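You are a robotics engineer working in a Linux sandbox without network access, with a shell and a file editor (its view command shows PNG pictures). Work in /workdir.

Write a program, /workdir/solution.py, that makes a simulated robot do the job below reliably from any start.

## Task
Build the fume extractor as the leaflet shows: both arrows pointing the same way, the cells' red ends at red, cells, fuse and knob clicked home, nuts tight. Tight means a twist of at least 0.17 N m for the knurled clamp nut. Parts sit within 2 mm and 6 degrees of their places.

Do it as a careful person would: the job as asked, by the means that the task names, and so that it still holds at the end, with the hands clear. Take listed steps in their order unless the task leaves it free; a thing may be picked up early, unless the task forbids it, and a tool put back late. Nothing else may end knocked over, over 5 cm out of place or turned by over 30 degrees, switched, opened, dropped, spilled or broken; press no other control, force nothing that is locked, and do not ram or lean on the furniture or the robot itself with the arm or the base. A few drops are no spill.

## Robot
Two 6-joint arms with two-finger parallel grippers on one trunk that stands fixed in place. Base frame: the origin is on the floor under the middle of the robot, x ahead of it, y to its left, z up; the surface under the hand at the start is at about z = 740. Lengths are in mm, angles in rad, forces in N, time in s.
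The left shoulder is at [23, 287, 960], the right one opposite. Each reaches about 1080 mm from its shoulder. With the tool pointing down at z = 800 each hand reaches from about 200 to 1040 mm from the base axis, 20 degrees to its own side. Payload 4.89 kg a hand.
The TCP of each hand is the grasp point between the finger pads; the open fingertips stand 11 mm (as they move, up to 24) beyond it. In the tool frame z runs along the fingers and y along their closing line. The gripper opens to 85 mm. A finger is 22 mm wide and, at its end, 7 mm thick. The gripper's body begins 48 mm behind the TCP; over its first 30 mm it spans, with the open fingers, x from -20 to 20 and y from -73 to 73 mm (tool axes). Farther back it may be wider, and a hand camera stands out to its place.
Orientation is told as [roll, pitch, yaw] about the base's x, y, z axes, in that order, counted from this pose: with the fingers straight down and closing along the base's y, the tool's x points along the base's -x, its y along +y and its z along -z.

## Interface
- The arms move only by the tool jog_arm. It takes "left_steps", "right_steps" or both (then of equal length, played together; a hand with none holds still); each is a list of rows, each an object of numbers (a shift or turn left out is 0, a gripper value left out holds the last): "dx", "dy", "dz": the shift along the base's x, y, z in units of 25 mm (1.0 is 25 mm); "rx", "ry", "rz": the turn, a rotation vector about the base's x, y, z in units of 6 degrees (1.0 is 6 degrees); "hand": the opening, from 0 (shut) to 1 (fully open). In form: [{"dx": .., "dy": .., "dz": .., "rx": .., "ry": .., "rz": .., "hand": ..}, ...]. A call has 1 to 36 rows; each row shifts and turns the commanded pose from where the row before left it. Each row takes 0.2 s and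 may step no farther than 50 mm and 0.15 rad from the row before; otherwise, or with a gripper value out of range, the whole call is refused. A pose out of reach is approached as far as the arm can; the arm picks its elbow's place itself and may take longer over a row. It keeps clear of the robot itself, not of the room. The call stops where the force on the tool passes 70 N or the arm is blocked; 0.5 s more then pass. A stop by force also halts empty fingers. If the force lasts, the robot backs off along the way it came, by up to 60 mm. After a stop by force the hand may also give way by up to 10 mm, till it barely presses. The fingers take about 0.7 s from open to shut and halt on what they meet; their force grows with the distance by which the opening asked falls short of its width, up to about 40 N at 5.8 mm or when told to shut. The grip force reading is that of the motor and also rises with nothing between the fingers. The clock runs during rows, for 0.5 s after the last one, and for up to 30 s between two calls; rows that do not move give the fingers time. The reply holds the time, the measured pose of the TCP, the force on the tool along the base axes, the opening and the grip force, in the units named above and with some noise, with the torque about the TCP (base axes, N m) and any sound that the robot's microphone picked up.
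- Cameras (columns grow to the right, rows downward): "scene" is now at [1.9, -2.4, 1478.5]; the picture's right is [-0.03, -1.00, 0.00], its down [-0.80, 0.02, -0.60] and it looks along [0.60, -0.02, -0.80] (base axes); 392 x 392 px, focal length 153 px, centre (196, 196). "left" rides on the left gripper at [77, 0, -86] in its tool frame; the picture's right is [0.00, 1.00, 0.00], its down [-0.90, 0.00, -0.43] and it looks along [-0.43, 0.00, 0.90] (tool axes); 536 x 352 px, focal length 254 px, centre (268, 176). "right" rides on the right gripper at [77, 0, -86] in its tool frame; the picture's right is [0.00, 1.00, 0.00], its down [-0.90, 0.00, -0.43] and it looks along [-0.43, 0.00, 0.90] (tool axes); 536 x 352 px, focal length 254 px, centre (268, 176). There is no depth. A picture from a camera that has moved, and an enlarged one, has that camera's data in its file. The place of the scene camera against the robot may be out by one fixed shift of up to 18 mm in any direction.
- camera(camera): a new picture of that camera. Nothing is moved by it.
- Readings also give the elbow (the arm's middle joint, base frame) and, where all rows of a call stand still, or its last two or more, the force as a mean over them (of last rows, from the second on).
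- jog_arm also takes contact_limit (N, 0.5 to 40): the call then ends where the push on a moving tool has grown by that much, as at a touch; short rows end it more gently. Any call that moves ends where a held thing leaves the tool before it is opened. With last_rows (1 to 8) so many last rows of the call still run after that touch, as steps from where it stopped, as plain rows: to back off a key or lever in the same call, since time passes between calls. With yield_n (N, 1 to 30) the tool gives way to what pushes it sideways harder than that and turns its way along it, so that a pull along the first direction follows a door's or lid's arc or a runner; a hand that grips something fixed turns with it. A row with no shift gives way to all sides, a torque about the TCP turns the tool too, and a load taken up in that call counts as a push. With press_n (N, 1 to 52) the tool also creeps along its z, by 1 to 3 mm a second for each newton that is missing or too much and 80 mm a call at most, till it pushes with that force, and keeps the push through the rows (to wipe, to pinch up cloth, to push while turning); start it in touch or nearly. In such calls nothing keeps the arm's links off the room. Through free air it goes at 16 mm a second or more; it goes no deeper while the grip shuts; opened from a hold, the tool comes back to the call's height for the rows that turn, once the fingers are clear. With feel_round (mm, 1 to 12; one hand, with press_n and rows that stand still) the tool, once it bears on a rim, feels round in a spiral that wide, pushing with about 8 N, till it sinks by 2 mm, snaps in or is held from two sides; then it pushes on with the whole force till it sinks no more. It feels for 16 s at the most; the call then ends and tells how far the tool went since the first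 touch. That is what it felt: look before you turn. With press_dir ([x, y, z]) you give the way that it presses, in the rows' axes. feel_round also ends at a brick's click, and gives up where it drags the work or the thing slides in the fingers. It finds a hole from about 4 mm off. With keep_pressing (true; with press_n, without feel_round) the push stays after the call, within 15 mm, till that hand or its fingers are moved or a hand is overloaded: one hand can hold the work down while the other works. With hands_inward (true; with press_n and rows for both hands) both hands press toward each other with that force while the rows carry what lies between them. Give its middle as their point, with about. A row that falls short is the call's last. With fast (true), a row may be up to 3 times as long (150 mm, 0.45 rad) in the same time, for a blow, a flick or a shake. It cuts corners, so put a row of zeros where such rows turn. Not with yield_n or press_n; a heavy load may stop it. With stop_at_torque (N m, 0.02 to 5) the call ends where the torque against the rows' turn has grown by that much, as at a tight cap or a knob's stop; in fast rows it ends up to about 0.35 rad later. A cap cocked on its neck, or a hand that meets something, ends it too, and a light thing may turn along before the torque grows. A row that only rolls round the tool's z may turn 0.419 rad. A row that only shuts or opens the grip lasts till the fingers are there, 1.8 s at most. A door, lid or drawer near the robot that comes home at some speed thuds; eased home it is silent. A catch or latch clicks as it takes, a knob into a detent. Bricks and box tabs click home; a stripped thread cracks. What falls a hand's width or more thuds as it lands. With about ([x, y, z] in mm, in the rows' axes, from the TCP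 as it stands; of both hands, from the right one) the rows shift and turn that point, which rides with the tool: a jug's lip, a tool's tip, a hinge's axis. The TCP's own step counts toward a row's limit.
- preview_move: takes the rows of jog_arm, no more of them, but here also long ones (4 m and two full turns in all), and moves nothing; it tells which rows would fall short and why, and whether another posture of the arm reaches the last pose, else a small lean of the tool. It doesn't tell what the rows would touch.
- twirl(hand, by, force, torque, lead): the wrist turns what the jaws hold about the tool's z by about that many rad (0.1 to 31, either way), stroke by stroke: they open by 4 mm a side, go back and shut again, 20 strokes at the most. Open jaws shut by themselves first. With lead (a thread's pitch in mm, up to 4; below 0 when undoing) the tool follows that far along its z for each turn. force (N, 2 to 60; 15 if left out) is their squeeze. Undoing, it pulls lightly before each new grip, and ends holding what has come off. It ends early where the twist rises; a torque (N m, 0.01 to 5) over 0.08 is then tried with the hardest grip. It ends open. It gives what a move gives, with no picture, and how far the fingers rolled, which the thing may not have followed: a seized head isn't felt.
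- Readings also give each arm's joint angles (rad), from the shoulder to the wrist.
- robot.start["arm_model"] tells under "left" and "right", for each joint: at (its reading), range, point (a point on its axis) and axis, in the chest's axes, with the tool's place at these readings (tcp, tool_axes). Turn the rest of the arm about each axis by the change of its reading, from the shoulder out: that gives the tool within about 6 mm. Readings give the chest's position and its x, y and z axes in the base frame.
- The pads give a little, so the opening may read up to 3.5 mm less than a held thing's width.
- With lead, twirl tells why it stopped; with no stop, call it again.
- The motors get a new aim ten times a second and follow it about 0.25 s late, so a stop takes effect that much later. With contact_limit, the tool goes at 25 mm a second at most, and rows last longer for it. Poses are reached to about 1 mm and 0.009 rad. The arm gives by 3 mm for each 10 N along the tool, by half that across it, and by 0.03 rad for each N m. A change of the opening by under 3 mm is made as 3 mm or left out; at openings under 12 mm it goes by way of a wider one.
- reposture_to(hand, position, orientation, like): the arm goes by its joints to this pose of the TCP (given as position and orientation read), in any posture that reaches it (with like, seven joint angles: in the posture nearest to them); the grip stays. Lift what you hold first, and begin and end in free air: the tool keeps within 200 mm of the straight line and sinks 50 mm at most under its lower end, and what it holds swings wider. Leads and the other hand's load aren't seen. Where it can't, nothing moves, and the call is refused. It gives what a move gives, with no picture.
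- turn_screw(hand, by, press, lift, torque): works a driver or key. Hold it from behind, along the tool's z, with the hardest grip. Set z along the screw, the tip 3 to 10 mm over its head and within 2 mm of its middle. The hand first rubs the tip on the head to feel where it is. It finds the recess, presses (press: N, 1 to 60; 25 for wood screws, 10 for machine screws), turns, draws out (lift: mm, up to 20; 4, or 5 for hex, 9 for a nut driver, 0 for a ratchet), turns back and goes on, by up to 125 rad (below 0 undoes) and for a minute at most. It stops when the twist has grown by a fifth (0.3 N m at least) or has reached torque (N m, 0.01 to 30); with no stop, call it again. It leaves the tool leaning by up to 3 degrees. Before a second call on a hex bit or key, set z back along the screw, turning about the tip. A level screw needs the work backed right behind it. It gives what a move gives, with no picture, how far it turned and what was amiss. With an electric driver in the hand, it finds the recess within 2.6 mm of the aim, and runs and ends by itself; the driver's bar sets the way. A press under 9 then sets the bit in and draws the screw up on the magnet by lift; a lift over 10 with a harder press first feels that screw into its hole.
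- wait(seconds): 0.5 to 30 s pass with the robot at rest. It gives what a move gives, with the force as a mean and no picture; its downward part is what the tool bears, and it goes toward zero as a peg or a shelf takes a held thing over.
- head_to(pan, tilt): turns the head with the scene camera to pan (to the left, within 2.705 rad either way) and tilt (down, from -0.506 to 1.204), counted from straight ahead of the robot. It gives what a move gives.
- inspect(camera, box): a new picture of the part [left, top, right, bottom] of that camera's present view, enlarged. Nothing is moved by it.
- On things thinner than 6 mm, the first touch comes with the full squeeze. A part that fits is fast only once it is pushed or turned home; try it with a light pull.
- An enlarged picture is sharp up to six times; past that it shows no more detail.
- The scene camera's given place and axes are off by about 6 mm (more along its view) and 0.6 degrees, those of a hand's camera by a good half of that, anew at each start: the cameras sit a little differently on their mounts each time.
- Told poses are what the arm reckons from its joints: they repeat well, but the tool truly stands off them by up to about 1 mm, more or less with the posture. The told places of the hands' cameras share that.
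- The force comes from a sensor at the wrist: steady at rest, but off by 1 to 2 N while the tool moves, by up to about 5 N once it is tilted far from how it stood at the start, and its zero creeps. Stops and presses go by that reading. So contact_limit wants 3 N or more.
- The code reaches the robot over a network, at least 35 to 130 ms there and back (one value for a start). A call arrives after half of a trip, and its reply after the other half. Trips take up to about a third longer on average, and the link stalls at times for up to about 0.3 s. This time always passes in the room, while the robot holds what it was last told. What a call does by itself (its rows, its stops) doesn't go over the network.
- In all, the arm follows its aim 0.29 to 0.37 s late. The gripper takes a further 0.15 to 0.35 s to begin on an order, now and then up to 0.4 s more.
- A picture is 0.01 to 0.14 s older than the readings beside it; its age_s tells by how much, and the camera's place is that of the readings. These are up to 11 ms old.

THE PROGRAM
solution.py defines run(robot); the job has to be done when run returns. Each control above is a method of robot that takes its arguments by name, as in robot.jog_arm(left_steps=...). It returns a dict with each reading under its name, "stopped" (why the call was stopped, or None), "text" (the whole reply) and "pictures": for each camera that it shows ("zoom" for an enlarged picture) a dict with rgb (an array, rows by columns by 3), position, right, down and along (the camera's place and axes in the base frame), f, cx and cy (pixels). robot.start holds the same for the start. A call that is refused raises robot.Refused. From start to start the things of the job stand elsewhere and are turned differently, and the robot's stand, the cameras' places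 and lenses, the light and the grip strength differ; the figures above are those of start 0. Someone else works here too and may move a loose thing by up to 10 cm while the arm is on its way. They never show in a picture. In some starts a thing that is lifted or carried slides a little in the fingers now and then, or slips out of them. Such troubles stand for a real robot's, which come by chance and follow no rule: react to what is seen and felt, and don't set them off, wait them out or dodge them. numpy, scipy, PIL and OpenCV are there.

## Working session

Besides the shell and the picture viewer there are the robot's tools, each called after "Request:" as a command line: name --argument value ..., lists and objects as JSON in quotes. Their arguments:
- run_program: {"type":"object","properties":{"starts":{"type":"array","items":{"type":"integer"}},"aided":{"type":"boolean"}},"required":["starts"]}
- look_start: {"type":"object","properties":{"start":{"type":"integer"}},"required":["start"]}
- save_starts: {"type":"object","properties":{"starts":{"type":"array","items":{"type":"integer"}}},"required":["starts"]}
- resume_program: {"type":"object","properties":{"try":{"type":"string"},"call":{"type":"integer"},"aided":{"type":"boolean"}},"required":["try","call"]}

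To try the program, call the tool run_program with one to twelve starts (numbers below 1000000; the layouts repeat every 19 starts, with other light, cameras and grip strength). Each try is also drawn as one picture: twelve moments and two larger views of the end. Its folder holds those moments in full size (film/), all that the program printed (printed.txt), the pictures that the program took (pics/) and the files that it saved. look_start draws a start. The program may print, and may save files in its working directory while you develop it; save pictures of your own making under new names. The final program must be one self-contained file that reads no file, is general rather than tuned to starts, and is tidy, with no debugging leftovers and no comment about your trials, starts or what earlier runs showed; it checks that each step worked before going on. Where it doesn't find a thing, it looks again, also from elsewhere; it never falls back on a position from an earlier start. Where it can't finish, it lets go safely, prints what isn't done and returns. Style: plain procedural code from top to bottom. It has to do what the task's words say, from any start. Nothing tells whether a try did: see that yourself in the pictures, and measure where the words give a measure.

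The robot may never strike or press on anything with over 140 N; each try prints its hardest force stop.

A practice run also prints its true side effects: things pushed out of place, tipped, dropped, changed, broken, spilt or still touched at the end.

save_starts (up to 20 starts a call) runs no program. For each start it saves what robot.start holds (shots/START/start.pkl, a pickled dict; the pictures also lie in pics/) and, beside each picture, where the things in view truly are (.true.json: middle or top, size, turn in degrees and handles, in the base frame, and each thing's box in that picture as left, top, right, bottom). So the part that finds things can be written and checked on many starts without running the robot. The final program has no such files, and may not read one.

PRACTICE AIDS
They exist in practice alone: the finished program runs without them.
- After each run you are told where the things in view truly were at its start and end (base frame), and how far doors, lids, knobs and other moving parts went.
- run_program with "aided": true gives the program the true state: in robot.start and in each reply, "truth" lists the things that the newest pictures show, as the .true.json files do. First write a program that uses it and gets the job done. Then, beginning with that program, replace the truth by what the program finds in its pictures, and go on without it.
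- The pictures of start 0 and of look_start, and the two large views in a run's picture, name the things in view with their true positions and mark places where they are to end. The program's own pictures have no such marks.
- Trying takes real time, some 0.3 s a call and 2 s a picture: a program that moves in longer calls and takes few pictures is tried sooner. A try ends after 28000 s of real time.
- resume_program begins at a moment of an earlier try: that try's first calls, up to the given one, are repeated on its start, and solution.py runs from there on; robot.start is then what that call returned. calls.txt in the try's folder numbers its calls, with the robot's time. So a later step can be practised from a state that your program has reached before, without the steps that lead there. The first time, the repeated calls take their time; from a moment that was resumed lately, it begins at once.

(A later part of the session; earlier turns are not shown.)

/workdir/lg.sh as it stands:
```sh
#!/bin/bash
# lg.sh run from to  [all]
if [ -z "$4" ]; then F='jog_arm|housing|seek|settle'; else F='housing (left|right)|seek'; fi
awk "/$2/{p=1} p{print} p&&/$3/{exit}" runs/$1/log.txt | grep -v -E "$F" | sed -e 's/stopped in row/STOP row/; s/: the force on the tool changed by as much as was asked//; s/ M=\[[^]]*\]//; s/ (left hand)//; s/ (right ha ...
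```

Request:
run_program --starts '[93,94,95,96,97,98,99,100,101,102]'

```text
start 93: the program ran to its end; ended at 1389 s after 769 calls; force stops 0; side effects: none; picture: runs/037_start93/film.png
truly, at the start (base frame, mm): wire guard middle [593.0, 155.0, 780.0], turned 0.0 degrees; dust filter middle [695.0, 155.0, 780.0], turned 0.0 degrees; pleated filter middle [785.0, 155.0, 780.0], turned 0.0 degrees; carbon filter middle [549.0, 155.0, 780.0], turned 0.0 degrees; fan insert middle [643.0, 155.0, 780.0], turned 0.0 degrees; wire guard middle [739.0, 155.0, 780.0], turned 0.0 degrees; duct cover middle [727.0, -217.0, 766.0], turned 103.0 degrees; lithium cell middle [635.0, -165.0, 763.0], turned -90.0 degrees; knurled clamp nut middle [495.0, -143.0, 748.0], turned 57.0 degrees; lithium cell middle [595.0, -165.0, 763.0], turned -90.0 degrees; knurled clamp nut middle [496.0, -237.0, 748.0], turned 148.0 degrees; flat fuse middle [561.0, -69.0, 752.0], turned 18.0 degrees; speed control knob middle [549.0, -97.0, 758.0], turned -90.0 degrees; yellow towel middle [661.0, 381.0, 762.0], its own corners [[713.0, 493.0, 747.0], [617.0, 480.0, 741.0], [600.0, 423.0, 749.0], [739.0, 289.0, 741.0]], 20% lying open; teal t-shirt middle [618.0, -579.0, 786.0], its own corners (two of the hem, then the upper outer ends) [[519.0, -536.0, 742.0], [551.0, -554.0, 741.0], [521.0, -618.0, 770.0], [521.0, -604.0, 744.0]], the middle of its top edge [676.0, -600.0, 818.0], 12% lying open; extractor leaflet middle [944.0, 68.0, 873.0], turned -89.0 degrees
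truly, at the end (base frame, mm): wire guard middle [705.0, 59.0, 785.0], turned 90.0 degrees; dust filter middle [705.0, 41.0, 785.0], turned 90.0 degrees; pleated filter middle [705.0, 17.0, 785.0], turned 90.0 degrees; carbon filter middle [705.0, -9.0, 785.0], turned 90.0 degrees; fan insert middle [705.0, -40.0, 785.0], turned -90.0 degrees; wire guard middle [705.0, -68.0, 785.0], turned 90.0 degrees; duct cover middle [706.0, -5.0, 829.0], turned -90.0 degrees; lithium cell middle [645.0, 32.0, 768.0], turned -90.0 degrees; knurled clamp nut middle [666.0, -63.0, 828.0], turned 137.0 degrees; lithium cell middle [612.0, 32.0, 768.0], turned -90.0 degrees; knurled clamp nut middle [745.0, 53.0, 828.0], turned -116.0 degrees; flat fuse middle [623.0, -32.0, 786.0], turned 90.0 degrees; speed control knob middle [623.0, -62.0, 784.0], turned -61.0 degrees; teal t-shirt middle [618.0, -579.0, 786.0], its own corners (two of the hem, then the upper outer ends) [[519.0, -536.0, 742.0], [551.0, -554.0, 741.0], [521.0, -618.0, 770.0], [521.0, -604.0, 744.0]], the middle of its top edge [676.0, -600.0, 818.0], 12% lying open; yellow towel middle [661.0, 381.0, 762.0], its own corners [[713.0, 493.0, 747.0], [617.0, 480.0, 741.0], [600.0, 423.0, 749.0], [739.0, 289.0, 741.0]], 20% lying open
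The fume extractor is built.
t 1389 real 1695 notes survey(fan) fasten(cell) put_down(knob) rearrange(fuse) put_down(fuse) rearrange(fuse) put_down(fuse) rearrange(fuse) fasten(fuse) fasten(knob) put_in(cover) put_down(cover)

start 94: the program ran to its end; ended at 1340 s after 649 calls; force stops 0; side effects: none; picture: runs/037_start94/film.png
truly, at the start (base frame, mm): wire guard middle [643.0, 255.0, 780.0], turned 0.0 degrees; dust filter middle [745.0, 255.0, 780.0], turned 0.0 degrees; pleated filter middle [835.0, 255.0, 780.0], turned 0.0 degrees; carbon filter middle [599.0, 255.0, 780.0], turned 0.0 degrees; fan insert middle [843.0, 88.0, 780.0], turned 172.0 degrees; wire guard middle [789.0, 255.0, 780.0], turned 0.0 degrees; duct cover middle [792.0, -92.0, 771.0], turned 66.0 degrees; lithium cell middle [685.0, -65.0, 763.0], turned -90.0 degrees; knurled clamp nut middle [521.0, -53.0, 748.0], turned -100.0 degrees; lithium cell middle [645.0, -65.0, 763.0], turned -90.0 degrees; knurled clamp nut middle [562.0, -124.0, 749.0], turned 174.0 degrees; flat fuse middle [599.0, 55.0, 761.0], turned -90.0 degrees; speed control knob middle [532.0, -1.0, 748.0], turned 47.0 degrees; yellow towel middle [711.0, 481.0, 762.0], its own corners [[763.0, 592.0, 747.0], [667.0, 580.0, 741.0], [650.0, 523.0, 749.0], [789.0, 389.0, 741.0]], 20% lying open; extractor housing middle [723.0, 95.0, 787.0], turned -90.0 degrees; extractor kit board middle [721.0, 95.0, 752.0], turned -90.0 degrees
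truly, at the end (base frame, mm): wire guard middle [643.0, 255.0, 780.0], turned 0.0 degrees; dust filter middle [755.0, 140.0, 785.0], turned 90.0 degrees; pleated filter middle [835.0, 256.0, 780.0], turned 0.0 degrees; carbon filter middle [599.0, 255.0, 780.0], turned 0.0 degrees; fan insert middle [755.0, 60.0, 785.0], turned -90.0 degrees; wire guard middle [789.0, 255.0, 780.0], turned 0.0 degrees; duct cover middle [792.0, -92.0, 771.0], turned 66.0 degrees; lithium cell middle [685.0, -65.0, 763.0], turned -90.0 degrees; knurled clamp nut middle [521.0, -53.0, 748.0], turned -100.0 degrees; lithium cell middle [645.0, -65.0, 763.0], turned -90.0 degrees; knurled clamp nut middle [562.0, -124.0, 749.0], turned 174.0 degrees; speed control knob middle [532.0, -1.0, 748.0], turned 47.0 degrees; teal t-shirt middle [668.0, -479.0, 786.0], its own corners (two of the hem, then the upper outer ends) [[569.0, -436.0, 742.0], [601.0, -455.0, 741.0], [571.0, -519.0, 770.0], [571.0, -504.0, 744.0]], the middle of its top edge [726.0, -500.0, 818.0], 12% lying open; yellow towel middle [711.0, 481.0, 762.0], its own corners [[763.0, 592.0, 747.0], [667.0, 580.0, 741.0], [650.0, 523.0, 749.0], [789.0, 389.0, 741.0]], 20% lying open
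Not done: pleated filter, carbon filter, outlet guard, inlet guard, inner cell, outer cell, fuse, knob, cover, near nut, far nut.
t 1340 real 1911 notes survey(fan) survey(dust filter) survey(pleated filter) study(pleated filter) survey(pleated filter) study(pleated filter) study(pleated filter) study(pleated filter) study(pleated filter) study(pleated filter) survey(pleated filter) study(pleated filter) study(pleated filter) study(pleated filter) survey(pleated filter) take(pleated filter) take(pleated filter) take(pleated filter) study(pleated filter) study(pleated filter) study(pleated filter) study(pleated filter) survey(pleated filter) study(pleated filter) study(pleated filter) study(pleated filter) study(pleated filter) survey(pleated filter)

start 95: the program ran to its end; ended at 1285 s after 669 calls; force stops 0; side effects: none; picture: runs/037_start95/film.png
truly, at the start (base frame, mm): wire guard middle [543.0, 105.0, 780.0], turned 0.0 degrees; dust filter middle [645.0, 105.0, 780.0], turned 0.0 degrees; pleated filter middle [735.0, 105.0, 780.0], turned 0.0 degrees; carbon filter middle [499.0, 105.0, 780.0], turned 0.0 degrees; fan insert middle [752.0, 209.0, 752.0], turned -99.0 degrees; wire guard middle [689.0, 105.0, 780.0], turned 0.0 degrees; duct cover middle [665.0, -228.0, 770.0], turned -84.0 degrees; lithium cell middle [586.0, -215.0, 763.0], turned -90.0 degrees; lithium cell middle [546.0, -215.0, 763.0], turned -90.0 degrees; flat fuse middle [499.0, -95.0, 761.0], turned -90.0 degrees; speed control knob middle [450.0, -111.0, 748.0], turned -102.0 degrees; yellow towel middle [611.0, 331.0, 762.0], its own corners [[663.0, 442.0, 747.0], [567.0, 430.0, 741.0], [550.0, 373.0, 749.0], [689.0, 239.0, 741.0]], 20%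 lying open; extractor housing middle [623.0, -55.0, 787.0], turned -90.0 degrees; extractor kit board middle [621.0, -55.0, 752.0], turned -90.0 degrees; teal t-shirt middle [568.0, -629.0, 786.0], its own corners (two of the hem, then the upper outer ends) [[469.0, -586.0, 742.0], [501.0, -604.0, 741.0], [471.0, -668.0, 770.0], [471.0, -654.0, 744.0]], the middle of its top edge [626.0, -650.0, 818.0], 12% lying open; extractor leaflet middle [887.0, -46.0, 873.0], turned -89.0 degrees
truly, at the end (base frame, mm): wire guard middle [655.0, 9.0, 785.0], turned 90.0 degrees; dust filter middle [656.0, -10.0, 785.0], turned 90.0 degrees; pleated filter middle [655.0, -34.0, 785.0], turned 90.0 degrees; carbon filter middle [655.0, -59.0, 785.0], turned 90.0 degrees; fan insert middle [656.0, -91.0, 785.0], turned -90.0 degrees; wire guard middle [655.0, -118.0, 785.0], turned 90.0 degrees; duct cover middle [655.0, -55.0, 829.0], turned 90.0 degrees; lithium cell middle [595.0, -19.0, 768.0], turned -91.0 degrees; knurled clamp nut middle [616.0, -113.0, 828.0], turned -136.0 degrees; lithium cell middle [562.0, -19.0, 768.0], turned -90.0 degrees; knurled clamp nut middle [695.0, 3.0, 828.0], turned -39.0 degrees; flat fuse middle [573.0, -83.0, 786.0], turned -90.0 degrees; speed control knob middle [573.0, -113.0, 784.0], turned -153.0 degrees; teal t-shirt middle [568.0, -629.0, 786.0], its own corners (two of the hem, then the upper outer ends) [[469.0, -586.0, 742.0], [501.0, -604.0, 741.0], [471.0, -668.0, 770.0], [471.0, -654.0, 744.0]], the middle of its top edge [626.0, -650.0, 818.0], 12% lying open; yellow towel middle [611.0, 331.0, 762.0], its own corners [[663.0, 442.0, 747.0], [567.0, 430.0, 741.0], [550.0, 373.0, 749.0], [689.0, 239.0, 741.0]], 20%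 lying open
The fume extractor is built.
t 1285 real 1559 notes survey(fan) put_down(fan) rearrange(fan) fasten(cell) put_down(nut) rearrange(nut) put_down(nut) rearrange(nut)

start 96: the program ran to its end; ended at 1429 s after 803 calls; force stops 0; side effects: none; picture: runs/037_start96/film.png
truly, at the start (base frame, mm): wire guard middle [643.0, 205.0, 780.0], turned 0.0 degrees; dust filter middle [745.0, 205.0, 780.0], turned 0.0 degrees; pleated filter middle [835.0, 205.0, 780.0], turned 0.0 degrees; carbon filter middle [599.0, 205.0, 780.0], turned 0.0 degrees; fan insert middle [693.0, 205.0, 780.0], turned 0.0 degrees; wire guard middle [789.0, 205.0, 780.0], turned 0.0 degrees; duct cover middle [789.0, -115.0, 771.0], turned 0.0 degrees; lithium cell middle [685.0, -115.0, 763.0], turned -90.0 degrees; knurled clamp nut middle [502.0, -124.0, 748.0], turned -126.0 degrees; lithium cell middle [625.0, -122.0, 759.0], turned -169.0 degrees; knurled clamp nut middle [539.0, -202.0, 748.0], turned 66.0 degrees; flat fuse middle [525.0, -46.0, 742.0], turned -100.0 degrees; speed control knob middle [606.0, -60.0, 758.0], turned -147.0 degrees; yellow towel middle [711.0, 431.0, 762.0], its own corners [[763.0, 542.0, 747.0], [667.0, 530.0, 741.0], [650.0, 473.0, 749.0], [789.0, 339.0, 741.0]], 20% lying open; extractor housing middle [723.0, 45.0, 787.0], turned -90.0 degrees; extractor kit board middle [721.0, 45.0, 752.0], turned -90.0 degrees
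truly, at the end (base frame, mm): wire guard middle [756.0, 109.0, 785.0], turned 90.0 degrees; dust filter middle [756.0, 90.0, 785.0], turned 90.0 degrees; pleated filter middle [755.0, 67.0, 785.0], turned 90.0 degrees; carbon filter middle [755.0, 40.0, 785.0], turned 90.0 degrees; fan insert middle [756.0, 9.0, 785.0], turned -90.0 degrees; wire guard middle [756.0, -18.0, 785.0], turned 90.0 degrees; duct cover middle [755.0, 45.0, 829.0], turned 90.0 degrees; lithium cell middle [695.0, 81.0, 768.0], turned -90.0 degrees; knurled clamp nut middle [716.0, -13.0, 828.0], turned -2.0 degrees; lithium cell middle [662.0, 81.0, 768.0], turned -90.0 degrees; knurled clamp nut middle [795.0, 103.0, 828.0], turned -150.0 degrees; flat fuse middle [673.0, 17.0, 786.0], turned 90.0 degrees; speed control knob middle [673.0, -13.0, 784.0], turned -109.0 degrees; teal t-shirt middle [668.0, -529.0, 786.0], its own corners (two of the hem, then the upper outer ends) [[569.0, -486.0, 742.0], [601.0, -505.0, 741.0], [571.0, -569.0, 770.0], [571.0, -554.0, 744.0]], the middle of its top edge [726.0, -550.0, 818.0], 12% lying open; yellow towel middle [711.0, 431.0, 762.0], its own corners [[763.0, 542.0, 747.0], [667.0, 530.0, 741.0], [650.0, 473.0, 749.0], [789.0, 339.0, 741.0]], 20% lying open
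The fume extractor is built.
t 1429 real 1614 notes survey(fan) fasten(cell) put_down(cell) rearrange(cell) take(fuse) take(fuse) take(fuse) put_in(fuse) put_down(fuse) fasten(fuse) fasten(knob) fasten(cover)

start 97: the program ran to its end; ended at 1290 s after 697 calls; force stops 0; side effects: none; picture: runs/037_start97/film.png
truly, at the start (base frame, mm): wire guard middle [593.0, 155.0, 780.0], turned 0.0 degrees; dust filter middle [695.0, 155.0, 780.0], turned 0.0 degrees; pleated filter middle [785.0, 155.0, 780.0], turned 0.0 degrees; carbon filter middle [549.0, 155.0, 780.0], turned 0.0 degrees; fan insert middle [634.0, 260.0, 753.0], turned 83.0 degrees; wire guard middle [739.0, 155.0, 780.0], turned 0.0 degrees; duct cover middle [739.0, -165.0, 771.0], turned 0.0 degrees; lithium cell middle [635.0, -165.0, 763.0], turned -90.0 degrees; knurled clamp nut middle [549.0, -145.0, 758.0], turned -90.0 degrees; lithium cell middle [595.0, -165.0, 763.0], turned -90.0 degrees; knurled clamp nut middle [507.0, -273.0, 748.0], turned 150.0 degrees; flat fuse middle [527.0, -51.0, 752.0], turned -170.0 degrees; speed control knob middle [549.0, -97.0, 758.0], turned -90.0 degrees; teal t-shirt middle [618.0, -579.0, 786.0], its own corners (two of the hem, then the upper outer ends) [[519.0, -536.0, 742.0], [551.0, -554.0, 741.0], [521.0, -618.0, 770.0], [521.0, -604.0, 744.0]], the middle of its top edge [676.0, -600.0, 818.0], 12% lying open; extractor housing middle [673.0, -5.0, 787.0], turned -90.0 degrees; extractor kit board middle [671.0, -5.0, 752.0], turned -90.0 degrees
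truly, at the end (base frame, mm): wire guard middle [705.0, 59.0, 785.0], turned 90.0 degrees; dust filter middle [706.0, 41.0, 785.0], turned 90.0 degrees; fan insert middle [706.0, -40.0, 785.0], turned -90.0 degrees; wire guard middle [705.0, -69.0, 785.0], turned 90.0 degrees; duct cover middle [705.0, -4.0, 829.0], turned 90.0 degrees; lithium cell middle [645.0, 31.0, 768.0], turned -90.0 degrees; knurled clamp nut middle [666.0, -63.0, 828.0], turned 27.0 degrees; lithium cell middle [612.0, 31.0, 768.0], turned -90.0 degrees; knurled clamp nut middle [745.0, 53.0, 828.0], turned -85.0 degrees; flat fuse middle [623.0, -33.0, 786.0], turned 90.0 degrees; speed control knob middle [623.0, -63.0, 784.0], turned -177.0 degrees; yellow towel middle [662.0, 381.0, 761.0], its own corners [[713.0, 493.0, 747.0], [617.0, 480.0, 741.0], [600.0, 423.0, 749.0], [741.0, 282.0, 741.0]], 21% lying open; teal t-shirt middle [618.0, -579.0, 786.0], its own corners (two of the hem, then the upper outer ends) [[519.0, -536.0, 742.0], [551.0, -554.0, 741.0], [521.0, -618.0, 770.0], [521.0, -604.0, 744.0]], the middle of its top edge [676.0, -600.0, 818.0], 12% lying open
The fume extractor is built.
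t 1290 real 1503 notes survey(fan) put_down(fan) rearrange(fan) fasten(cell) put_down(fuse) rearrange(fuse) fasten(fuse) take(nut) study(nut) survey(nut)

start 98: the program ran to its end; ended at 1235 s after 678 calls; force stops 0; side effects: none; picture: runs/037_start98/film.png
truly, at the start (base frame, mm): wire guard middle [643.0, 155.0, 780.0], turned 0.0 degrees; dust filter middle [745.0, 155.0, 780.0], turned 0.0 degrees; pleated filter middle [835.0, 155.0, 780.0], turned 0.0 degrees; carbon filter middle [599.0, 155.0, 780.0], turned 0.0 degrees; fan insert middle [836.0, 62.0, 780.0], turned -12.0 degrees; wire guard middle [789.0, 155.0, 780.0], turned 0.0 degrees; duct cover middle [781.0, -215.0, 767.0], turned 98.0 degrees; lithium cell middle [685.0, -165.0, 763.0], turned -90.0 degrees; knurled clamp nut middle [599.0, -145.0, 758.0], turned -90.0 degrees; lithium cell middle [645.0, -165.0, 763.0], turned -90.0 degrees; knurled clamp nut middle [507.0, -199.0, 748.0], turned -102.0 degrees; flat fuse middle [573.0, -33.0, 752.0], turned 115.0 degrees; speed control knob middle [520.0, -51.0, 748.0], turned 112.0 degrees; teal t-shirt middle [668.0, -579.0, 786.0], its own corners (two of the hem, then the upper outer ends) [[569.0, -536.0, 742.0], [601.0, -554.0, 741.0], [571.0, -618.0, 770.0], [571.0, -604.0, 744.0]], the middle of its top edge [726.0, -600.0, 818.0], 12% lying open; extractor housing middle [723.0, -5.0, 787.0], turned -90.0 degrees; extractor kit board middle [721.0, -5.0, 752.0], turned -90.0 degrees
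truly, at the end (base frame, mm): wire guard middle [755.0, 59.0, 785.0], turned 90.0 degrees; dust filter middle [755.0, 40.0, 785.0], turned 90.0 degrees; pleated filter middle [756.0, 16.0, 785.0], turned 90.0 degrees; carbon filter middle [756.0, -9.0, 785.0], turned 90.0 degrees; fan insert middle [756.0, -41.0, 785.0], turned -90.0 degrees; wire guard middle [756.0, -69.0, 785.0], turned 90.0 degrees; duct cover middle [755.0, -5.0, 829.0], turned -90.0 degrees; lithium cell middle [696.0, 31.0, 768.0], turned -90.0 degrees; knurled clamp nut middle [716.0, -63.0, 828.0], turned 24.0 degrees; lithium cell middle [663.0, 31.0, 768.0], turned -90.0 degrees; knurled clamp nut middle [795.0, 53.0, 828.0], turned 32.0 degrees; flat fuse middle [673.0, -33.0, 786.0], turned 90.0 degrees; speed control knob middle [673.0, -63.0, 784.0], turned 149.0 degrees; teal t-shirt middle [668.0, -579.0, 786.0], its own corners (two of the hem, then the upper outer ends) [[569.0, -536.0, 742.0], [601.0, -554.0, 741.0], [571.0, -618.0, 770.0], [571.0, -604.0, 744.0]], the middle of its top edge [726.0, -600.0, 818.0], 12% lying open; yellow towel middle [711.0, 381.0, 762.0], its own corners [[763.0, 493.0, 747.0], [667.0, 480.0, 741.0], [650.0, 423.0, 749.0], [789.0, 289.0, 741.0]], 20% lying open
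The fume extractor is built.
t 1235 real 1566 notes survey(fan) fasten(cell) fasten(fuse)

start 99: the program ran to its end; ended at 1346 s after 702 calls; force stops 0; side effects: none; picture: runs/037_start99/film.png
truly, at the start (base frame, mm): wire guard middle [643.0, 255.0, 780.0], turned 0.0 degrees; dust filter middle [745.0, 255.0, 780.0], turned 0.0 degrees; pleated filter middle [835.0, 255.0, 780.0], turned 0.0 degrees; carbon filter middle [599.0, 255.0, 780.0], turned 0.0 degrees; fan insert middle [689.0, 329.0, 777.0], turned -141.0 degrees; wire guard middle [789.0, 255.0, 780.0], turned 0.0 degrees; duct cover middle [773.0, -79.0, 771.0], turned -76.0 degrees; lithium cell middle [685.0, -65.0, 763.0], turned -90.0 degrees; knurled clamp nut middle [557.0, -50.0, 751.0], turned -92.0 degrees; lithium cell middle [645.0, -65.0, 763.0], turned -90.0 degrees; knurled clamp nut middle [504.0, -96.0, 748.0], turned 145.0 degrees; flat fuse middle [561.0, 51.0, 742.0], turned -9.0 degrees; speed control knob middle [599.0, 3.0, 758.0], turned -90.0 degrees; yellow towel middle [711.0, 481.0, 762.0], its own corners [[763.0, 592.0, 747.0], [667.0, 580.0, 741.0], [650.0, 523.0, 749.0], [789.0, 389.0, 741.0]], 20% lying open; extractor housing middle [723.0, 95.0, 787.0], turned -90.0 degrees; extractor kit board middle [721.0, 95.0, 752.0], turned -90.0 degrees
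truly, at the end (base frame, mm): wire guard middle [756.0, 159.0, 785.0], turned 90.0 degrees; dust filter middle [756.0, 141.0, 785.0], turned 90.0 degrees; pleated filter middle [756.0, 117.0, 785.0], turned 90.0 degrees; carbon filter middle [756.0, 91.0, 785.0], turned 90.0 degrees; fan insert middle [755.0, 60.0, 785.0], turned -90.0 degrees; wire guard middle [756.0, 32.0, 785.0], turned -90.0 degrees; duct cover middle [755.0, 95.0, 829.0], turned -90.0 degrees; lithium cell middle [696.0, 132.0, 768.0], turned -90.0 degrees; knurled clamp nut middle [795.0, 154.0, 828.0], turned 36.0 degrees; lithium cell middle [663.0, 132.0, 768.0], turned -90.0 degrees; knurled clamp nut middle [716.0, 38.0, 828.0], turned -92.0 degrees; flat fuse middle [674.0, 68.0, 786.0], turned 90.0 degrees; speed control knob middle [674.0, 38.0, 784.0], turned -54.0 degrees; teal t-shirt middle [668.0, -479.0, 786.0], its own corners (two of the hem, then the upper outer ends) [[569.0, -436.0, 742.0], [601.0, -455.0, 741.0], [571.0, -519.0, 770.0], [571.0, -504.0, 744.0]], the middle of its top edge [726.0, -500.0, 818.0], 12% lying open; yellow towel middle [711.0, 481.0, 762.0], its own corners [[763.0, 592.0, 747.0], [667.0, 580.0, 741.0], [650.0, 523.0, 749.0], [789.0, 389.0, 741.0]], 20% lying open
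The fume extractor is built.
t 1346 real 1692 notes survey(fan) put_in(wire guard) put_down(wire guard) take(wire guard) fasten(cell) put_down(fuse) rearrange(fuse) fasten(fuse) put_down(nut) rearrange(nut)

start 100: the program ran to its end; ended at 1332 s after 715 calls; force stops 0; side effects: none; picture: runs/037_start100/film.png
truly, at the start (base frame, mm): wire guard middle [543.0, 55.0, 780.0], turned 0.0 degrees; dust filter middle [645.0, 55.0, 780.0], turned 0.0 degrees; pleated filter middle [735.0, 55.0, 780.0], turned 0.0 degrees; carbon filter middle [499.0, 55.0, 780.0], turned 0.0 degrees; fan insert middle [589.0, 112.0, 780.0], turned -115.0 degrees; wire guard middle [689.0, 55.0, 780.0], turned 0.0 degrees; duct cover middle [689.0, -265.0, 771.0], turned 0.0 degrees; lithium cell middle [586.0, -265.0, 763.0], turned -90.0 degrees; knurled clamp nut middle [461.0, -238.0, 749.0], turned -10.0 degrees; lithium cell middle [524.0, -252.0, 759.0], turned -32.0 degrees; knurled clamp nut middle [444.0, -364.0, 748.0], turned -56.0 degrees; flat fuse middle [435.0, -110.0, 742.0], turned 179.0 degrees; speed control knob middle [438.0, -200.0, 748.0], turned -89.0 degrees; yellow towel middle [611.0, 281.0, 762.0], its own corners [[663.0, 392.0, 747.0], [567.0, 380.0, 741.0], [550.0, 323.0, 749.0], [689.0, 189.0, 741.0]], 20% lying open; extractor housing middle [623.0, -105.0, 787.0], turned -90.0 degrees; extractor kit board middle [621.0, -105.0, 752.0], turned -90.0 degrees
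truly, at the end (base frame, mm): wire guard middle [655.0, -41.0, 785.0], turned 90.0 degrees; dust filter middle [656.0, -60.0, 785.0], turned 90.0 degrees; pleated filter middle [655.0, -83.0, 785.0], turned 90.0 degrees; carbon filter middle [656.0, -109.0, 785.0], turned 90.0 degrees; fan insert middle [656.0, -141.0, 785.0], turned -90.0 degrees; wire guard middle [655.0, -168.0, 785.0], turned 90.0 degrees; duct cover middle [655.0, -105.0, 829.0], turned 90.0 degrees; lithium cell middle [595.0, -69.0, 768.0], turned -90.0 degrees; knurled clamp nut middle [616.0, -163.0, 828.0], turned 136.0 degrees; lithium cell middle [562.0, -69.0, 768.0], turned -90.0 degrees; knurled clamp nut middle [695.0, -47.0, 828.0], turned 98.0 degrees; flat fuse middle [573.0, -133.0, 786.0], turned 90.0 degrees; speed control knob middle [573.0, -163.0, 784.0], turned 174.0 degrees; teal t-shirt middle [568.0, -679.0, 786.0], its own corners (two of the hem, then the upper outer ends) [[469.0, -636.0, 742.0], [501.0, -654.0, 741.0], [471.0, -718.0, 770.0], [471.0, -704.0, 744.0]], the middle of its top edge [626.0, -700.0, 818.0], 12% lying open; yellow towel middle [611.0, 281.0, 762.0], its own corners [[663.0, 392.0, 747.0], [567.0, 380.0, 741.0], [550.0, 323.0, 749.0], [689.0, 189.0, 741.0]], 20% lying open
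The fume extractor is built.
t 1332 real 1631 notes survey(fan) survey(pleated filter) put_down(cell) rearrange(cell) fasten(cell) fasten(fuse) take(knob) study(knob) survey(knob) fasten(knob)

start 101: the program ran to its end; ended at 1181 s after 646 calls; force stops 0; side effects: none; picture: runs/037_start101/film.png
truly, at the start (base frame, mm): wire guard middle [543.0, 205.0, 780.0], turned 0.0 degrees; dust filter middle [645.0, 205.0, 780.0], turned 0.0 degrees; pleated filter middle [735.0, 205.0, 780.0], turned 0.0 degrees; carbon filter middle [499.0, 205.0, 780.0], turned 0.0 degrees; fan insert middle [593.0, 205.0, 780.0], turned 0.0 degrees; wire guard middle [689.0, 205.0, 780.0], turned 0.0 degrees; duct cover middle [679.0, -184.0, 764.0], turned -77.0 degrees; lithium cell middle [585.0, -115.0, 763.0], turned -90.0 degrees; knurled clamp nut middle [456.0, -124.0, 748.0], turned -111.0 degrees; lithium cell middle [545.0, -115.0, 763.0], turned -90.0 degrees; knurled clamp nut middle [506.0, -170.0, 758.0], turned 69.0 degrees; speed control knob middle [456.0, -56.0, 750.0], turned -67.0 degrees; yellow towel middle [611.0, 431.0, 762.0], its own corners [[663.0, 542.0, 747.0], [567.0, 530.0, 741.0], [550.0, 473.0, 749.0], [689.0, 339.0, 741.0]], 20% lying open; extractor housing middle [623.0, 45.0, 787.0], turned -90.0 degrees; extractor kit board middle [621.0, 45.0, 752.0], turned -90.0 degrees; extractor leaflet middle [892.0, 15.0, 873.0], turned -92.0 degrees
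truly, at the end (base frame, mm): wire guard middle [655.0, 109.0, 785.0], turned 90.0 degrees; dust filter middle [655.0, 90.0, 785.0], turned 90.0 degrees; pleated filter middle [656.0, 66.0, 785.0], turned 90.0 degrees; carbon filter middle [655.0, 40.0, 785.0], turned 90.0 degrees; fan insert middle [655.0, 9.0, 785.0], turned -90.0 degrees; wire guard middle [655.0, -19.0, 785.0], turned 90.0 degrees; duct cover middle [655.0, 45.0, 829.0], turned 90.0 degrees; lithium cell middle [595.0, 81.0, 768.0], turned -90.0 degrees; knurled clamp nut middle [695.0, 103.0, 828.0], turned 33.0 degrees; lithium cell middle [562.0, 81.0, 768.0], turned -91.0 degrees; knurled clamp nut middle [616.0, -13.0, 828.0], turned 167.0 degrees; flat fuse middle [573.0, 17.0, 786.0], turned 90.0 degrees; speed control knob middle [573.0, -13.0, 784.0], turned 117.0 degrees; teal t-shirt middle [568.0, -529.0, 786.0], its own corners (two of the hem, then the upper outer ends) [[469.0, -486.0, 742.0], [501.0, -505.0, 741.0], [471.0, -569.0, 770.0], [471.0, -554.0, 744.0]], the middle of its top edge [626.0, -550.0, 818.0], 12% lying open; yellow towel middle [611.0, 431.0, 762.0], its own corners [[663.0, 542.0, 747.0], [567.0, 530.0, 741.0], [550.0, 473.0, 749.0], [689.0, 339.0, 741.0]], 20% lying open
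The fume extractor is built.
t 1181 real 1564 notes survey(fan) fasten(cell) fasten(fuse) fasten(knob)

start 102: the program ran to its end; ended at 1301 s after 712 calls; force stops 0; side effects: none; picture: runs/037_start102/film.png
truly, at the start (base frame, mm): wire guard middle [593.0, 205.0, 780.0], turned 0.0 degrees; dust filter middle [695.0, 205.0, 780.0], turned 0.0 degrees; pleated filter middle [785.0, 205.0, 780.0], turned 0.0 degrees; carbon filter middle [549.0, 205.0, 780.0], turned 0.0 degrees; fan insert middle [643.0, 205.0, 780.0], turned 0.0 degrees; wire guard middle [739.0, 205.0, 780.0], turned 0.0 degrees; duct cover middle [739.0, -115.0, 771.0], turned 0.0 degrees; lithium cell middle [635.0, -115.0, 763.0], turned -90.0 degrees; lithium cell middle [595.0, -115.0, 763.0], turned -90.0 degrees; knurled clamp nut middle [501.0, -176.0, 748.0], turned -64.0 degrees; speed control knob middle [536.0, -35.0, 758.0], turned 6.0 degrees; yellow towel middle [661.0, 431.0, 762.0], its own corners [[713.0, 542.0, 747.0], [617.0, 530.0, 741.0], [600.0, 473.0, 749.0], [739.0, 339.0, 741.0]], 20% lying open; teal t-shirt middle [618.0, -529.0, 786.0], its own corners (two of the hem, then the upper outer ends) [[519.0, -486.0, 742.0], [551.0, -505.0, 741.0], [521.0, -569.0, 770.0], [521.0, -554.0, 744.0]], the middle of its top edge [676.0, -550.0, 818.0], 12% lying open; extractor housing middle [673.0, 45.0, 787.0], turned -90.0 degrees; extractor kit board middle [671.0, 45.0, 752.0], turned -90.0 degrees
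truly, at the end (base frame, mm): wire guard middle [705.0, 109.0, 785.0], turned 90.0 degrees; dust filter middle [705.0, 90.0, 785.0], turned 90.0 degrees; pleated filter middle [705.0, 66.0, 785.0], turned 90.0 degrees; carbon filter middle [705.0, 41.0, 785.0], turned 90.0 degrees; fan insert middle [705.0, 9.0, 785.0], turned -90.0 degrees; wire guard middle [705.0, -19.0, 785.0], turned 90.0 degrees; duct cover middle [705.0, 45.0, 829.0], turned 90.0 degrees; lithium cell middle [612.0, 81.0, 768.0], turned -90.0 degrees; knurled clamp nut middle [666.0, -13.0, 828.0], turned -155.0 degrees; lithium cell middle [645.0, 81.0, 768.0], turned -90.0 degrees; knurled clamp nut middle [744.0, 103.0, 828.0], turned 18.0 degrees; flat fuse middle [623.0, 17.0, 786.0], turned 90.0 degrees; speed control knob middle [623.0, -13.0, 784.0], turned 83.0 degrees; teal t-shirt middle [618.0, -529.0, 786.0], its own corners (two of the hem, then the upper outer ends) [[519.0, -486.0, 742.0], [551.0, -505.0, 741.0], [521.0, -569.0, 770.0], [521.0, -554.0, 744.0]], the middle of its top edge [676.0, -550.0, 818.0], 12% lying open; yellow towel middle [661.0, 431.0, 762.0], its own corners [[713.0, 542.0, 747.0], [617.0, 530.0, 741.0], [600.0, 473.0, 749.0], [739.0, 339.0, 741.0]], 20% lying open
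The fume extractor is built.
t 1301 real 1585 notes survey(fan) put_in(dust filter) put_down(dust filter) put_in(cell) put_down(cell) fasten(cell) fasten(fuse)
```

```bash
cd /workdir; grep -E "======= done" runs/037_start97/log.txt; W=170 ./lg.sh 037_start94 '======= dust' 'XXXX' all | grep -v -E "jog_arm|caught" | head -90; grep -E "seek (pleated|dust)" runs/037_start94/log.txt | head -20 | cut -c1-170
```

```text
[ 160.3 c107] ======= done fan True [ 0.51 -0.01  0.09]
[ 218.3 c155] ======= done dust filter True [ 0.57 -0.38  0.21]
[ 275.4 c203] ======= done pleated filter True [1.75 0.02 2.92]
[ 330.9 c250] ======= done carbon filter True [ 0.36 -0.34  0.7 ]
[ 388.3 c298] ======= done outlet guard True [0.33 0.1  0.17]
[ 436.0 c331] ======= done inlet guard True [ 0.34 -0.44  0.21]
[ 513.7 c377] ======= done inner cell True [0.16 0.22 0.46]
[ 574.6 c425] ======= done outer cell True [0.16 0.31 0.33]
[ 690.7 c494] ======= done fuse True [0.42 0.41 0.77]
[ 751.6 c544] ======= done knob True [ 0.31 -0.4   0.06]
[ 811.1 c591] ======= done cover True [ 0.9  -0.14  0.2 ]
[1016.7 c635] ======= done near nut True [ 0.37 -0.41  0.06]
[1284.9 c696] ======= done far nut True [ 0.14 -0.53  0.06]
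[ 141.0 c100] ======= dust filter
[ 141.0 c100] >> survey dust filter
[ 182.2 c140] << survey None
[ 182.2 c140] >> study dust filter
[ 190.8 c144] settle dust filter w 0.88 sup 0.89 col 0.99 n 430 moved [ 0.6  -0.2  -0.46 -0.24  0.02 -0.47] o050_dust_filter.jpg
[ 190.8 c144] recognise dust filter 2 w 0.88 sup 0.89 col 0.99 n 430 at [ 22.35 160.11  29.54] up [-0.   -0.01  1.  ] 1.1s o051_r_dust_filter.jpg
[ 190.8 c144] recognise dust filter 2 w 0.88 sup 0.89 col 0.99 n 430 at [ 22.35 160.11  29.53] up [-0.   -0.01  1.  ] 2.7s o052_r_dust_filter.jpg
[ 190.8 c144] << study True
[ 190.8 c144] plan dust filter 0.2s cost 15.2 left hold 0/6 take 3.2 short 0 wide 18
[ 190.8 c144] >> take dust filter
[ 203.3 c148] settle dust filter w 0.92 sup 0.95 col 0.95 n 154 moved [-0.14 -0.33 -0.08 -0.13  0.03  0.58] o053_dust_filter.jpg
[ 210.3 c152] << take True
[ 210.3 c152] >> put_in dust filter
[ 216.4 c158] settle dust filter w 0.62 sup 0.71 col 0.88 n 436 moved [ 0.33  0.01  0.53  0.   -0.28  0.  ] o054_dust_filter.jpg
[ 216.4 c158] settle dust filter w 0.63 sup 0.71 col 0.88 n 436 moved [ 0.35  0.01 -0.38  0.   -0.19  0.  ] o055_dust_filter.jpg
[ 216.4 c158] hold True change in tool [-0.15  0.01 -0.53 -0.   -0.28 -0.  ]
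[ 216.4 c158] >> line_up 
[ 219.9 c163] settle dust filter w 0.67 sup 0.73 col 0.91 n 435 moved [ 0.    0.    0.17  0.   -0.08  0.  ] o056_dust_filter.jpg
[ 219.9 c163] settle dust filter w 0.67 sup 0.73 col 0.91 n 435 moved [ 1.18 -0.   -0.99  0.   -0.11  0.  ] o057_dust_filter.jpg
[ 219.9 c163] hold True change in tool [ 0.05  0.   -0.17 -0.   -0.08 -0.  ]
[ 219.9 c163] << line_up True
[ 219.9 c163] >> sink 
[ 228.5 c166] << sink 0.5719419589734116
[ 231.0 c168] << put_in True
[ 231.0 c168] >> study dust filter
[ 242.4 c173] settle dust filter w 0.84 sup 0.91 col 0.83 n 350 moved [-0.01 -0.16  0.16  0.34 -0.04  0.06] o058_dust_filter.jpg
[ 242.4 c173] recognise dust filter 2 w 0.84 sup 0.91 col 0.83 n 350 at [32.47 44.92 34.95] up [0.   0.01 1.  ] 0.7s o059_r_dust_filter.jpg
[ 242.4 c173] recognise dust filter 2 w 0.84 sup 0.91 col 0.83 n 350 at [32.47 44.92 34.95] up [0.   0.01 1.  ] 2.0s o060_r_dust_filter.jpg
[ 242.4 c173] << study True
[ 242.4 c174] ======= done dust filter True [0.45 0.13 0.44]
[ 242.4 c174] ======= pleated filter
[ 242.4 c174] >> survey pleated filter
[ 278.4 c215] << survey None
[ 278.4 c215] >> study pleated filter
[ 307.0 c219] settle pleated filter w 0.01 sup 0.24 col 0.03 n 405 moved [-0.94  1.76 -0.41 -1.05  1.51 -0.07] o083_pleated_filter.jpg
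[ 307.0 c219] recognise pleated filter 2 w 0.03 sup 0.25 col 0.14 n 536 at [-23.35  35.1   72.21] up [ 0.07  0.49 -0.87] 0.4s o084_r_pleated_filter.jpg
[ 307.0 c219] recognise pleated filter 2 w 0.10 sup 0.35 col 0.28 n 424 at [-29.34  61.61 101.99] up [ 0.   -0.01  1.  ] 2.2s o085_r_pleated_filter.jpg
[ 307.0 c219] recognise pleated filter 2 w 0.15 sup 0.45 col 0.33 n 142 at [-55.24  31.11  -8.11] up [-0.34  0.93  0.14] 13.4s o086_r_pleated_filter.jpg
[ 307.0 c219] << study False
[ 307.0 c219] >> survey pleated filter
[ 403.2 c271] << survey None
[ 403.2 c271] >> study pleated filter
[ 403.2 c271] << study False
[ 403.2 c271] >> survey pleated filter
[ 546.4 c343] >> study pleated filter
[ 554.9 c347] settle pleated filter w 0.09 sup 0.13 col 0.69 n 726 moved [ 0.39  0.04 -0.29 -0.97 -2.83  4.18] o145_pleated_filter.jpg
[ 554.9 c347] recognise pleated filter 2 w 0.16 sup 0.22 col 0.74 n 629 at [  13.48 -229.43   47.99] up [ 0.36 -0.81 -0.45] 0.4s o146_r_pleated_filter.jpg
[ 554.9 c347] recognise pleated filter 2 w 0.22 sup 0.22 col 0.99 n 514 at [   0.35 -226.74   72.75] up [ 0.45 -0.77 -0.44] 2.5s o147_r_pleated_filter.jpg
[ 554.9 c347] recognise pleated filter 2 w 0.26 sup 0.33 col 0.79 n 228 at [  46.79 -250.19   71.41] up [ 0.59  0.57 -0.57] 8.6s o148_r_pleated_filter.jpg
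[ 554.9 c347] << study False
[ 554.9 c347] >> study pleated filter
[ 569.8 c351] settle pleated filter w 0.00 sup 0.24 col 0.02 n 708 moved [ 0.52  2.08 -0.01 -0.13 -1.1  -1.43] o149_pleated_filter.jpg
[ 569.8 c351] recognise pleated filter 2 w 0.09 sup 0.24 col 0.39 n 757 at [-63.02  41.78  23.47] up [-0.04  0.96  0.26] 0.4s o150_r_pleated_filter.jpg
[ 569.8 c351] recognise pleated filter 2 w 0.28 sup 0.44 col 0.64 n 244 at [-56.71  32.03  -5.4 ] up [ 0.08  0.97 -0.24] 2.4s o151_r_pleated_filter.jpg
[ 569.8 c351] recognise pleated filter 2 w 0.37 sup 0.47 col 0.80 n 176 at [-54.94  38.16  -4.27] up [ 0.01  1.   -0.1 ] 13.1s o152_r_pleated_filter.jpg
[ 569.8 c351] << study False
[ 569.8 c351] >> study pleated filter
[ 586.6 c355] settle pleated filter w 0.00 sup 0.13 col 0.04 n 441 moved [-0.76  0.04  0.01 -0.68 -1.34  0.54] o153_pleated_filter.jpg
[ 586.6 c355] recognise pleated filter 2 w 0.04 sup 0.21 col 0.22 n 632 at [-26.79  40.15  88.69] up [ 0.39 -0.73 -0.57] 0.3s o154_r_pleated_filter.jpg
[ 586.6 c355] recognise pleated filter 2 w 0.05 sup 0.37 col 0.13 n 345 at [-2.17 16.66 42.34] up [ 0.01 -0.33  0.94] 1.9s o155_r_pleated_filter.jpg
[ 586.6 c355] recognise pleated filter 2 w 0.06 sup 0.31 col 0.20 n 423 at [-44.85   7.56  27.7 ] up [0.42 0.7  0.58] 9.6s o156_r_pleated_filter.jpg
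[ 586.6 c355] << study False
[ 586.6 c355] >> study pleated filter
[ 604.5 c359] settle pleated filter w 0.12 sup 0.23 col 0.54 n 645 moved [-2.24  0.53  0.82 -0.23 -0.15 -0.19] o157_pleated_filter.jpg
[ 604.5 c359] recognise pleated filter 2 w 0.15 sup 0.21 col 0.73 n 582 at [39.65 74.73 85.54] up [-0.95  0.09  0.3 ] 0.4s o158_r_pleated_filter.jpg
[ 604.5 c359] recognise pleated filter 2 w 0.19 sup 0.24 col 0.80 n 786 at [54.02 87.79 81.33] up [-0.95  0.07  0.29] 6.0s o159_r_pleated_filter.jpg
[ 604.5 c359] recognise pleated filter 2 w 0.38 sup 0.54 col 0.70 n 434 at [ 57.96  96.54 116.38] up [-0.09  0.72 -0.69] 10.0s o160_r_pleated_filter.jpg
[ 604.5 c359] << study False
[ 604.5 c359] << survey None
[ 604.5 c359] >> survey pleated filter
[ 748.8 c428] >> study pleated filter
[ 757.2 c432] settle pleated filter w 0.02 sup 0.13 col 0.18 n 647 moved [-0.42  0.83  0.01  2.72 -0.81  0.16] o191_pleated_filter.jpg
[ 757.2 c432] recognise pleated filter 2 w 0.15 sup 0.20 col 0.75 n 610 at [-147.47  132.86   30.78] up [ 0.01  1.   -0.09] 0.3s o192_r_pleated_filter.jpg
[ 757.2 c432] recognise pleated filter 2 w 0.21 sup 0.28 col 0.76 n 609 at [-155.96  132.4    26.49] up [-0.22  0.03  0.98] 1.5s o193_r_pleated_filter.jpg
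[ 757.2 c432] recognise pleated filter 2 w 0.29 sup 0.37 col 0.79 n 433 at [-160.53  157.6    67.21] up [0.03 0.99 0.14] 6.5s o194_r_pleated_filter.jpg
[ 757.2 c432] << study False
[ 757.2 c432] >> study pleated filter
[ 773.3 c436] settle pleated filter w 0.03 sup 0.23 col 0.13 n 526 moved [ 0.2   0.89  0.03  0.8   0.57 -0.88] o195_pleated_filter.jpg
[ 773.3 c436] recognise pleated filter 2 w 0.08 sup 0.24 col 0.31 n 601 at [ 27.83  46.64 106.16] up [ 0.81 -0.02 -0.59] 0.3s o196_r_pleated_filter.jpg
[ 773.3 c436] recognise pleated filter 2 w 0.05 sup 0.32 col 0.17 n 495 at [32.3  45.77 57.41] up [0.05 0.99 0.13] 1.5s o197_r_pleated_filter.jpg
[ 773.3 c436] recognise pleated filter 2 w 0.30 sup 0.41 col 0.73 n 341 at [ 50.94  59.3  108.8 ] up [ 0.71 -0.7  -0.12] 5.3s o198_r_pleated_filter.jpg
[ 773.3 c436] << study False
[ 773.3 c436] >> study pleated filter
[ 788.0 c440] settle pleated filter w 0.01 sup 0.12 col 0.11 n 699 moved [ 0.02  1.49  1.08 -0.99  0.29 -0.36] o199_pleated_filter.jpg
[ 788.0 c440] recognise pleated filter 2 w 0.10 sup 0.20 col 0.49 n 636 at [ -60.14 -189.57   17.28] up [0.29 0.93 0.21] 0.3s o200_r_pleated_filter.jpg
[ 788.0 c440] recognise pleated filter 2 w 0.15 sup 0.16 col 0.93 n 565 at [ -64.38 -211.13   22.24] up [-0.2  -0.06  0.98] 1.7s o201_r_pleated_filter.jpg
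[ 788.0 c440] recognise pleated filter 2 w 0.27 sup 0.27 col 1.00 n 412 at [ -87.31 -200.54   75.  ] up [ 0.63  0.65 -0.43] 6.6s o202_r_pleated_filter.jpg
[ 788.0 c440] << study False
[ 788.0 c440] >> study pleated filter
[ 803.6 c444] settle pleated filter w 0.09 sup 0.15 col 0.59 n 564 moved [-2.33  2.   -1.79 -0.46  0.53 -0.71] o203_pleated_filter.jpg
[  64.4 c47] seek pleated filter w 0.30 sup 0.35 col 0.85 n 394 at [-70.91   7.16  32.81] up [ 0.03  1.   -0.  ] 
[  64.4 c48] seek pleated filter w 0.23 sup 0.34 col 0.67 n 372 at [-64.08  20.77  24.8 ] up [0.   0.99 0.13] 
[  64.4 c49] seek pleated filter w 0.36 sup 0.38 col 0.95 n 355 at [ -35.6  -193.83   35.67] up [-0.13 -0.01  0.99] o012_s_pleated_filter.jpg
[  64.4 c50] seek pleated filter w 0.21 sup 0.36 col 0.57 n 255 at [31.46 72.49 34.74] up [-0. -0.  1.] 
[  64.4 c51] seek pleated filter w 0.25 sup 0.32 col 0.80 n 376 at [-129.82 -187.15   10.05] up [-0.04  0.99 -0.1 ] 
[ 166.8 c128] seek pleated filter w 0.27 sup 0.35 col 0.77 n 393 at [-70.28   7.25  32.95] up [ 0.03  1.   -0.02] 
[ 166.8 c129] seek pleated filter w 0.30 sup 0.31 col 0.97 n 366 at [ -29.19 -195.26   30.72] up [-0.07 -0.12  0.99] o046_s_pleated_filter.jpg
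[ 166.8 c130] seek pleated filter w 0.15 sup 0.36 col 0.42 n 358 at [ 1.64 40.46 67.38] up [0.01 0.01 1.  ] 
[ 166.8 c131] seek pleated filter w 0.32 sup 0.40 col 0.80 n 331 at [-130.15 -184.76   14.61] up [0.01 1.   0.04] o047_s_pleated_filter.jpg
[ 166.8 c132] seek pleated filter w 0.18 sup 0.43 col 0.42 n 340 at [10.38 57.84 66.55] up [-0.02 -0.02  1.  ] 
[ 182.2 c140] seek dust filter w 0.80 sup 0.90 col 0.77 n 142 at [ 22.15 159.51  30.  ] up [-0. -0.  1.] o049_s_dust_filter.jpg
[ 266.3 c201] seek pleated filter w 0.31 sup 0.38 col 0.82 n 365 at [-60.44  17.12  15.87] up [-0.07  1.    0.02] o077_s_pleated_filter.jpg
[ 266.3 c202] seek pleated filter w 0.37 sup 0.38 col 0.97 n 383 at [ -44.86 -191.92   49.19] up [-0.13 -0.02  0.99] o078_s_pleated_filter.jpg
[ 266.3 c203] seek pleated filter w 0.28 sup 0.36 col 0.77 n 354 at [-130.7  -184.93   13.35] up [-0.03  1.   -0.03] 
[ 266.3 c204] seek pleated filter w 0.05 sup 0.38 col 0.59 n 211 at [25.3  74.29 92.15] up [ 0.08 -0.2   0.98] 
[ 266.3 c205] seek pleated filter w 0.37 sup 0.45 col 0.97 n 305 at [-134.09  128.36   29.66] up [0.06 1.   0.04] o079_s_pleated_filter.jpg
[ 278.4 c211] seek pleated filter w 0.50 sup 0.55 col 0.92 n 319 at [-25.65  42.5   65.07] up [ 0.01  0.73 -0.68] o081_s_pleated_filter.jpg
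[ 278.4 c212] seek pleated filter w 0.29 sup 0.43 col 0.67 n 348 at [-23.57  29.74  70.62] up [ 0.4  -0.64 -0.66] 
[ 278.4 c213] seek pleated filter w 0.18 sup 0.25 col 0.72 n 364 at [ 85.02 -26.82  79.16] up [0.41 0.28 0.87] 
[ 278.4 c214] seek pleated filter w 0.33 sup 0.85 col 0.87 n 120 at [114.5  157.23  30.49] up [-0.06  0.09 -0.99] o082_s_pleated_filter.jpg
```

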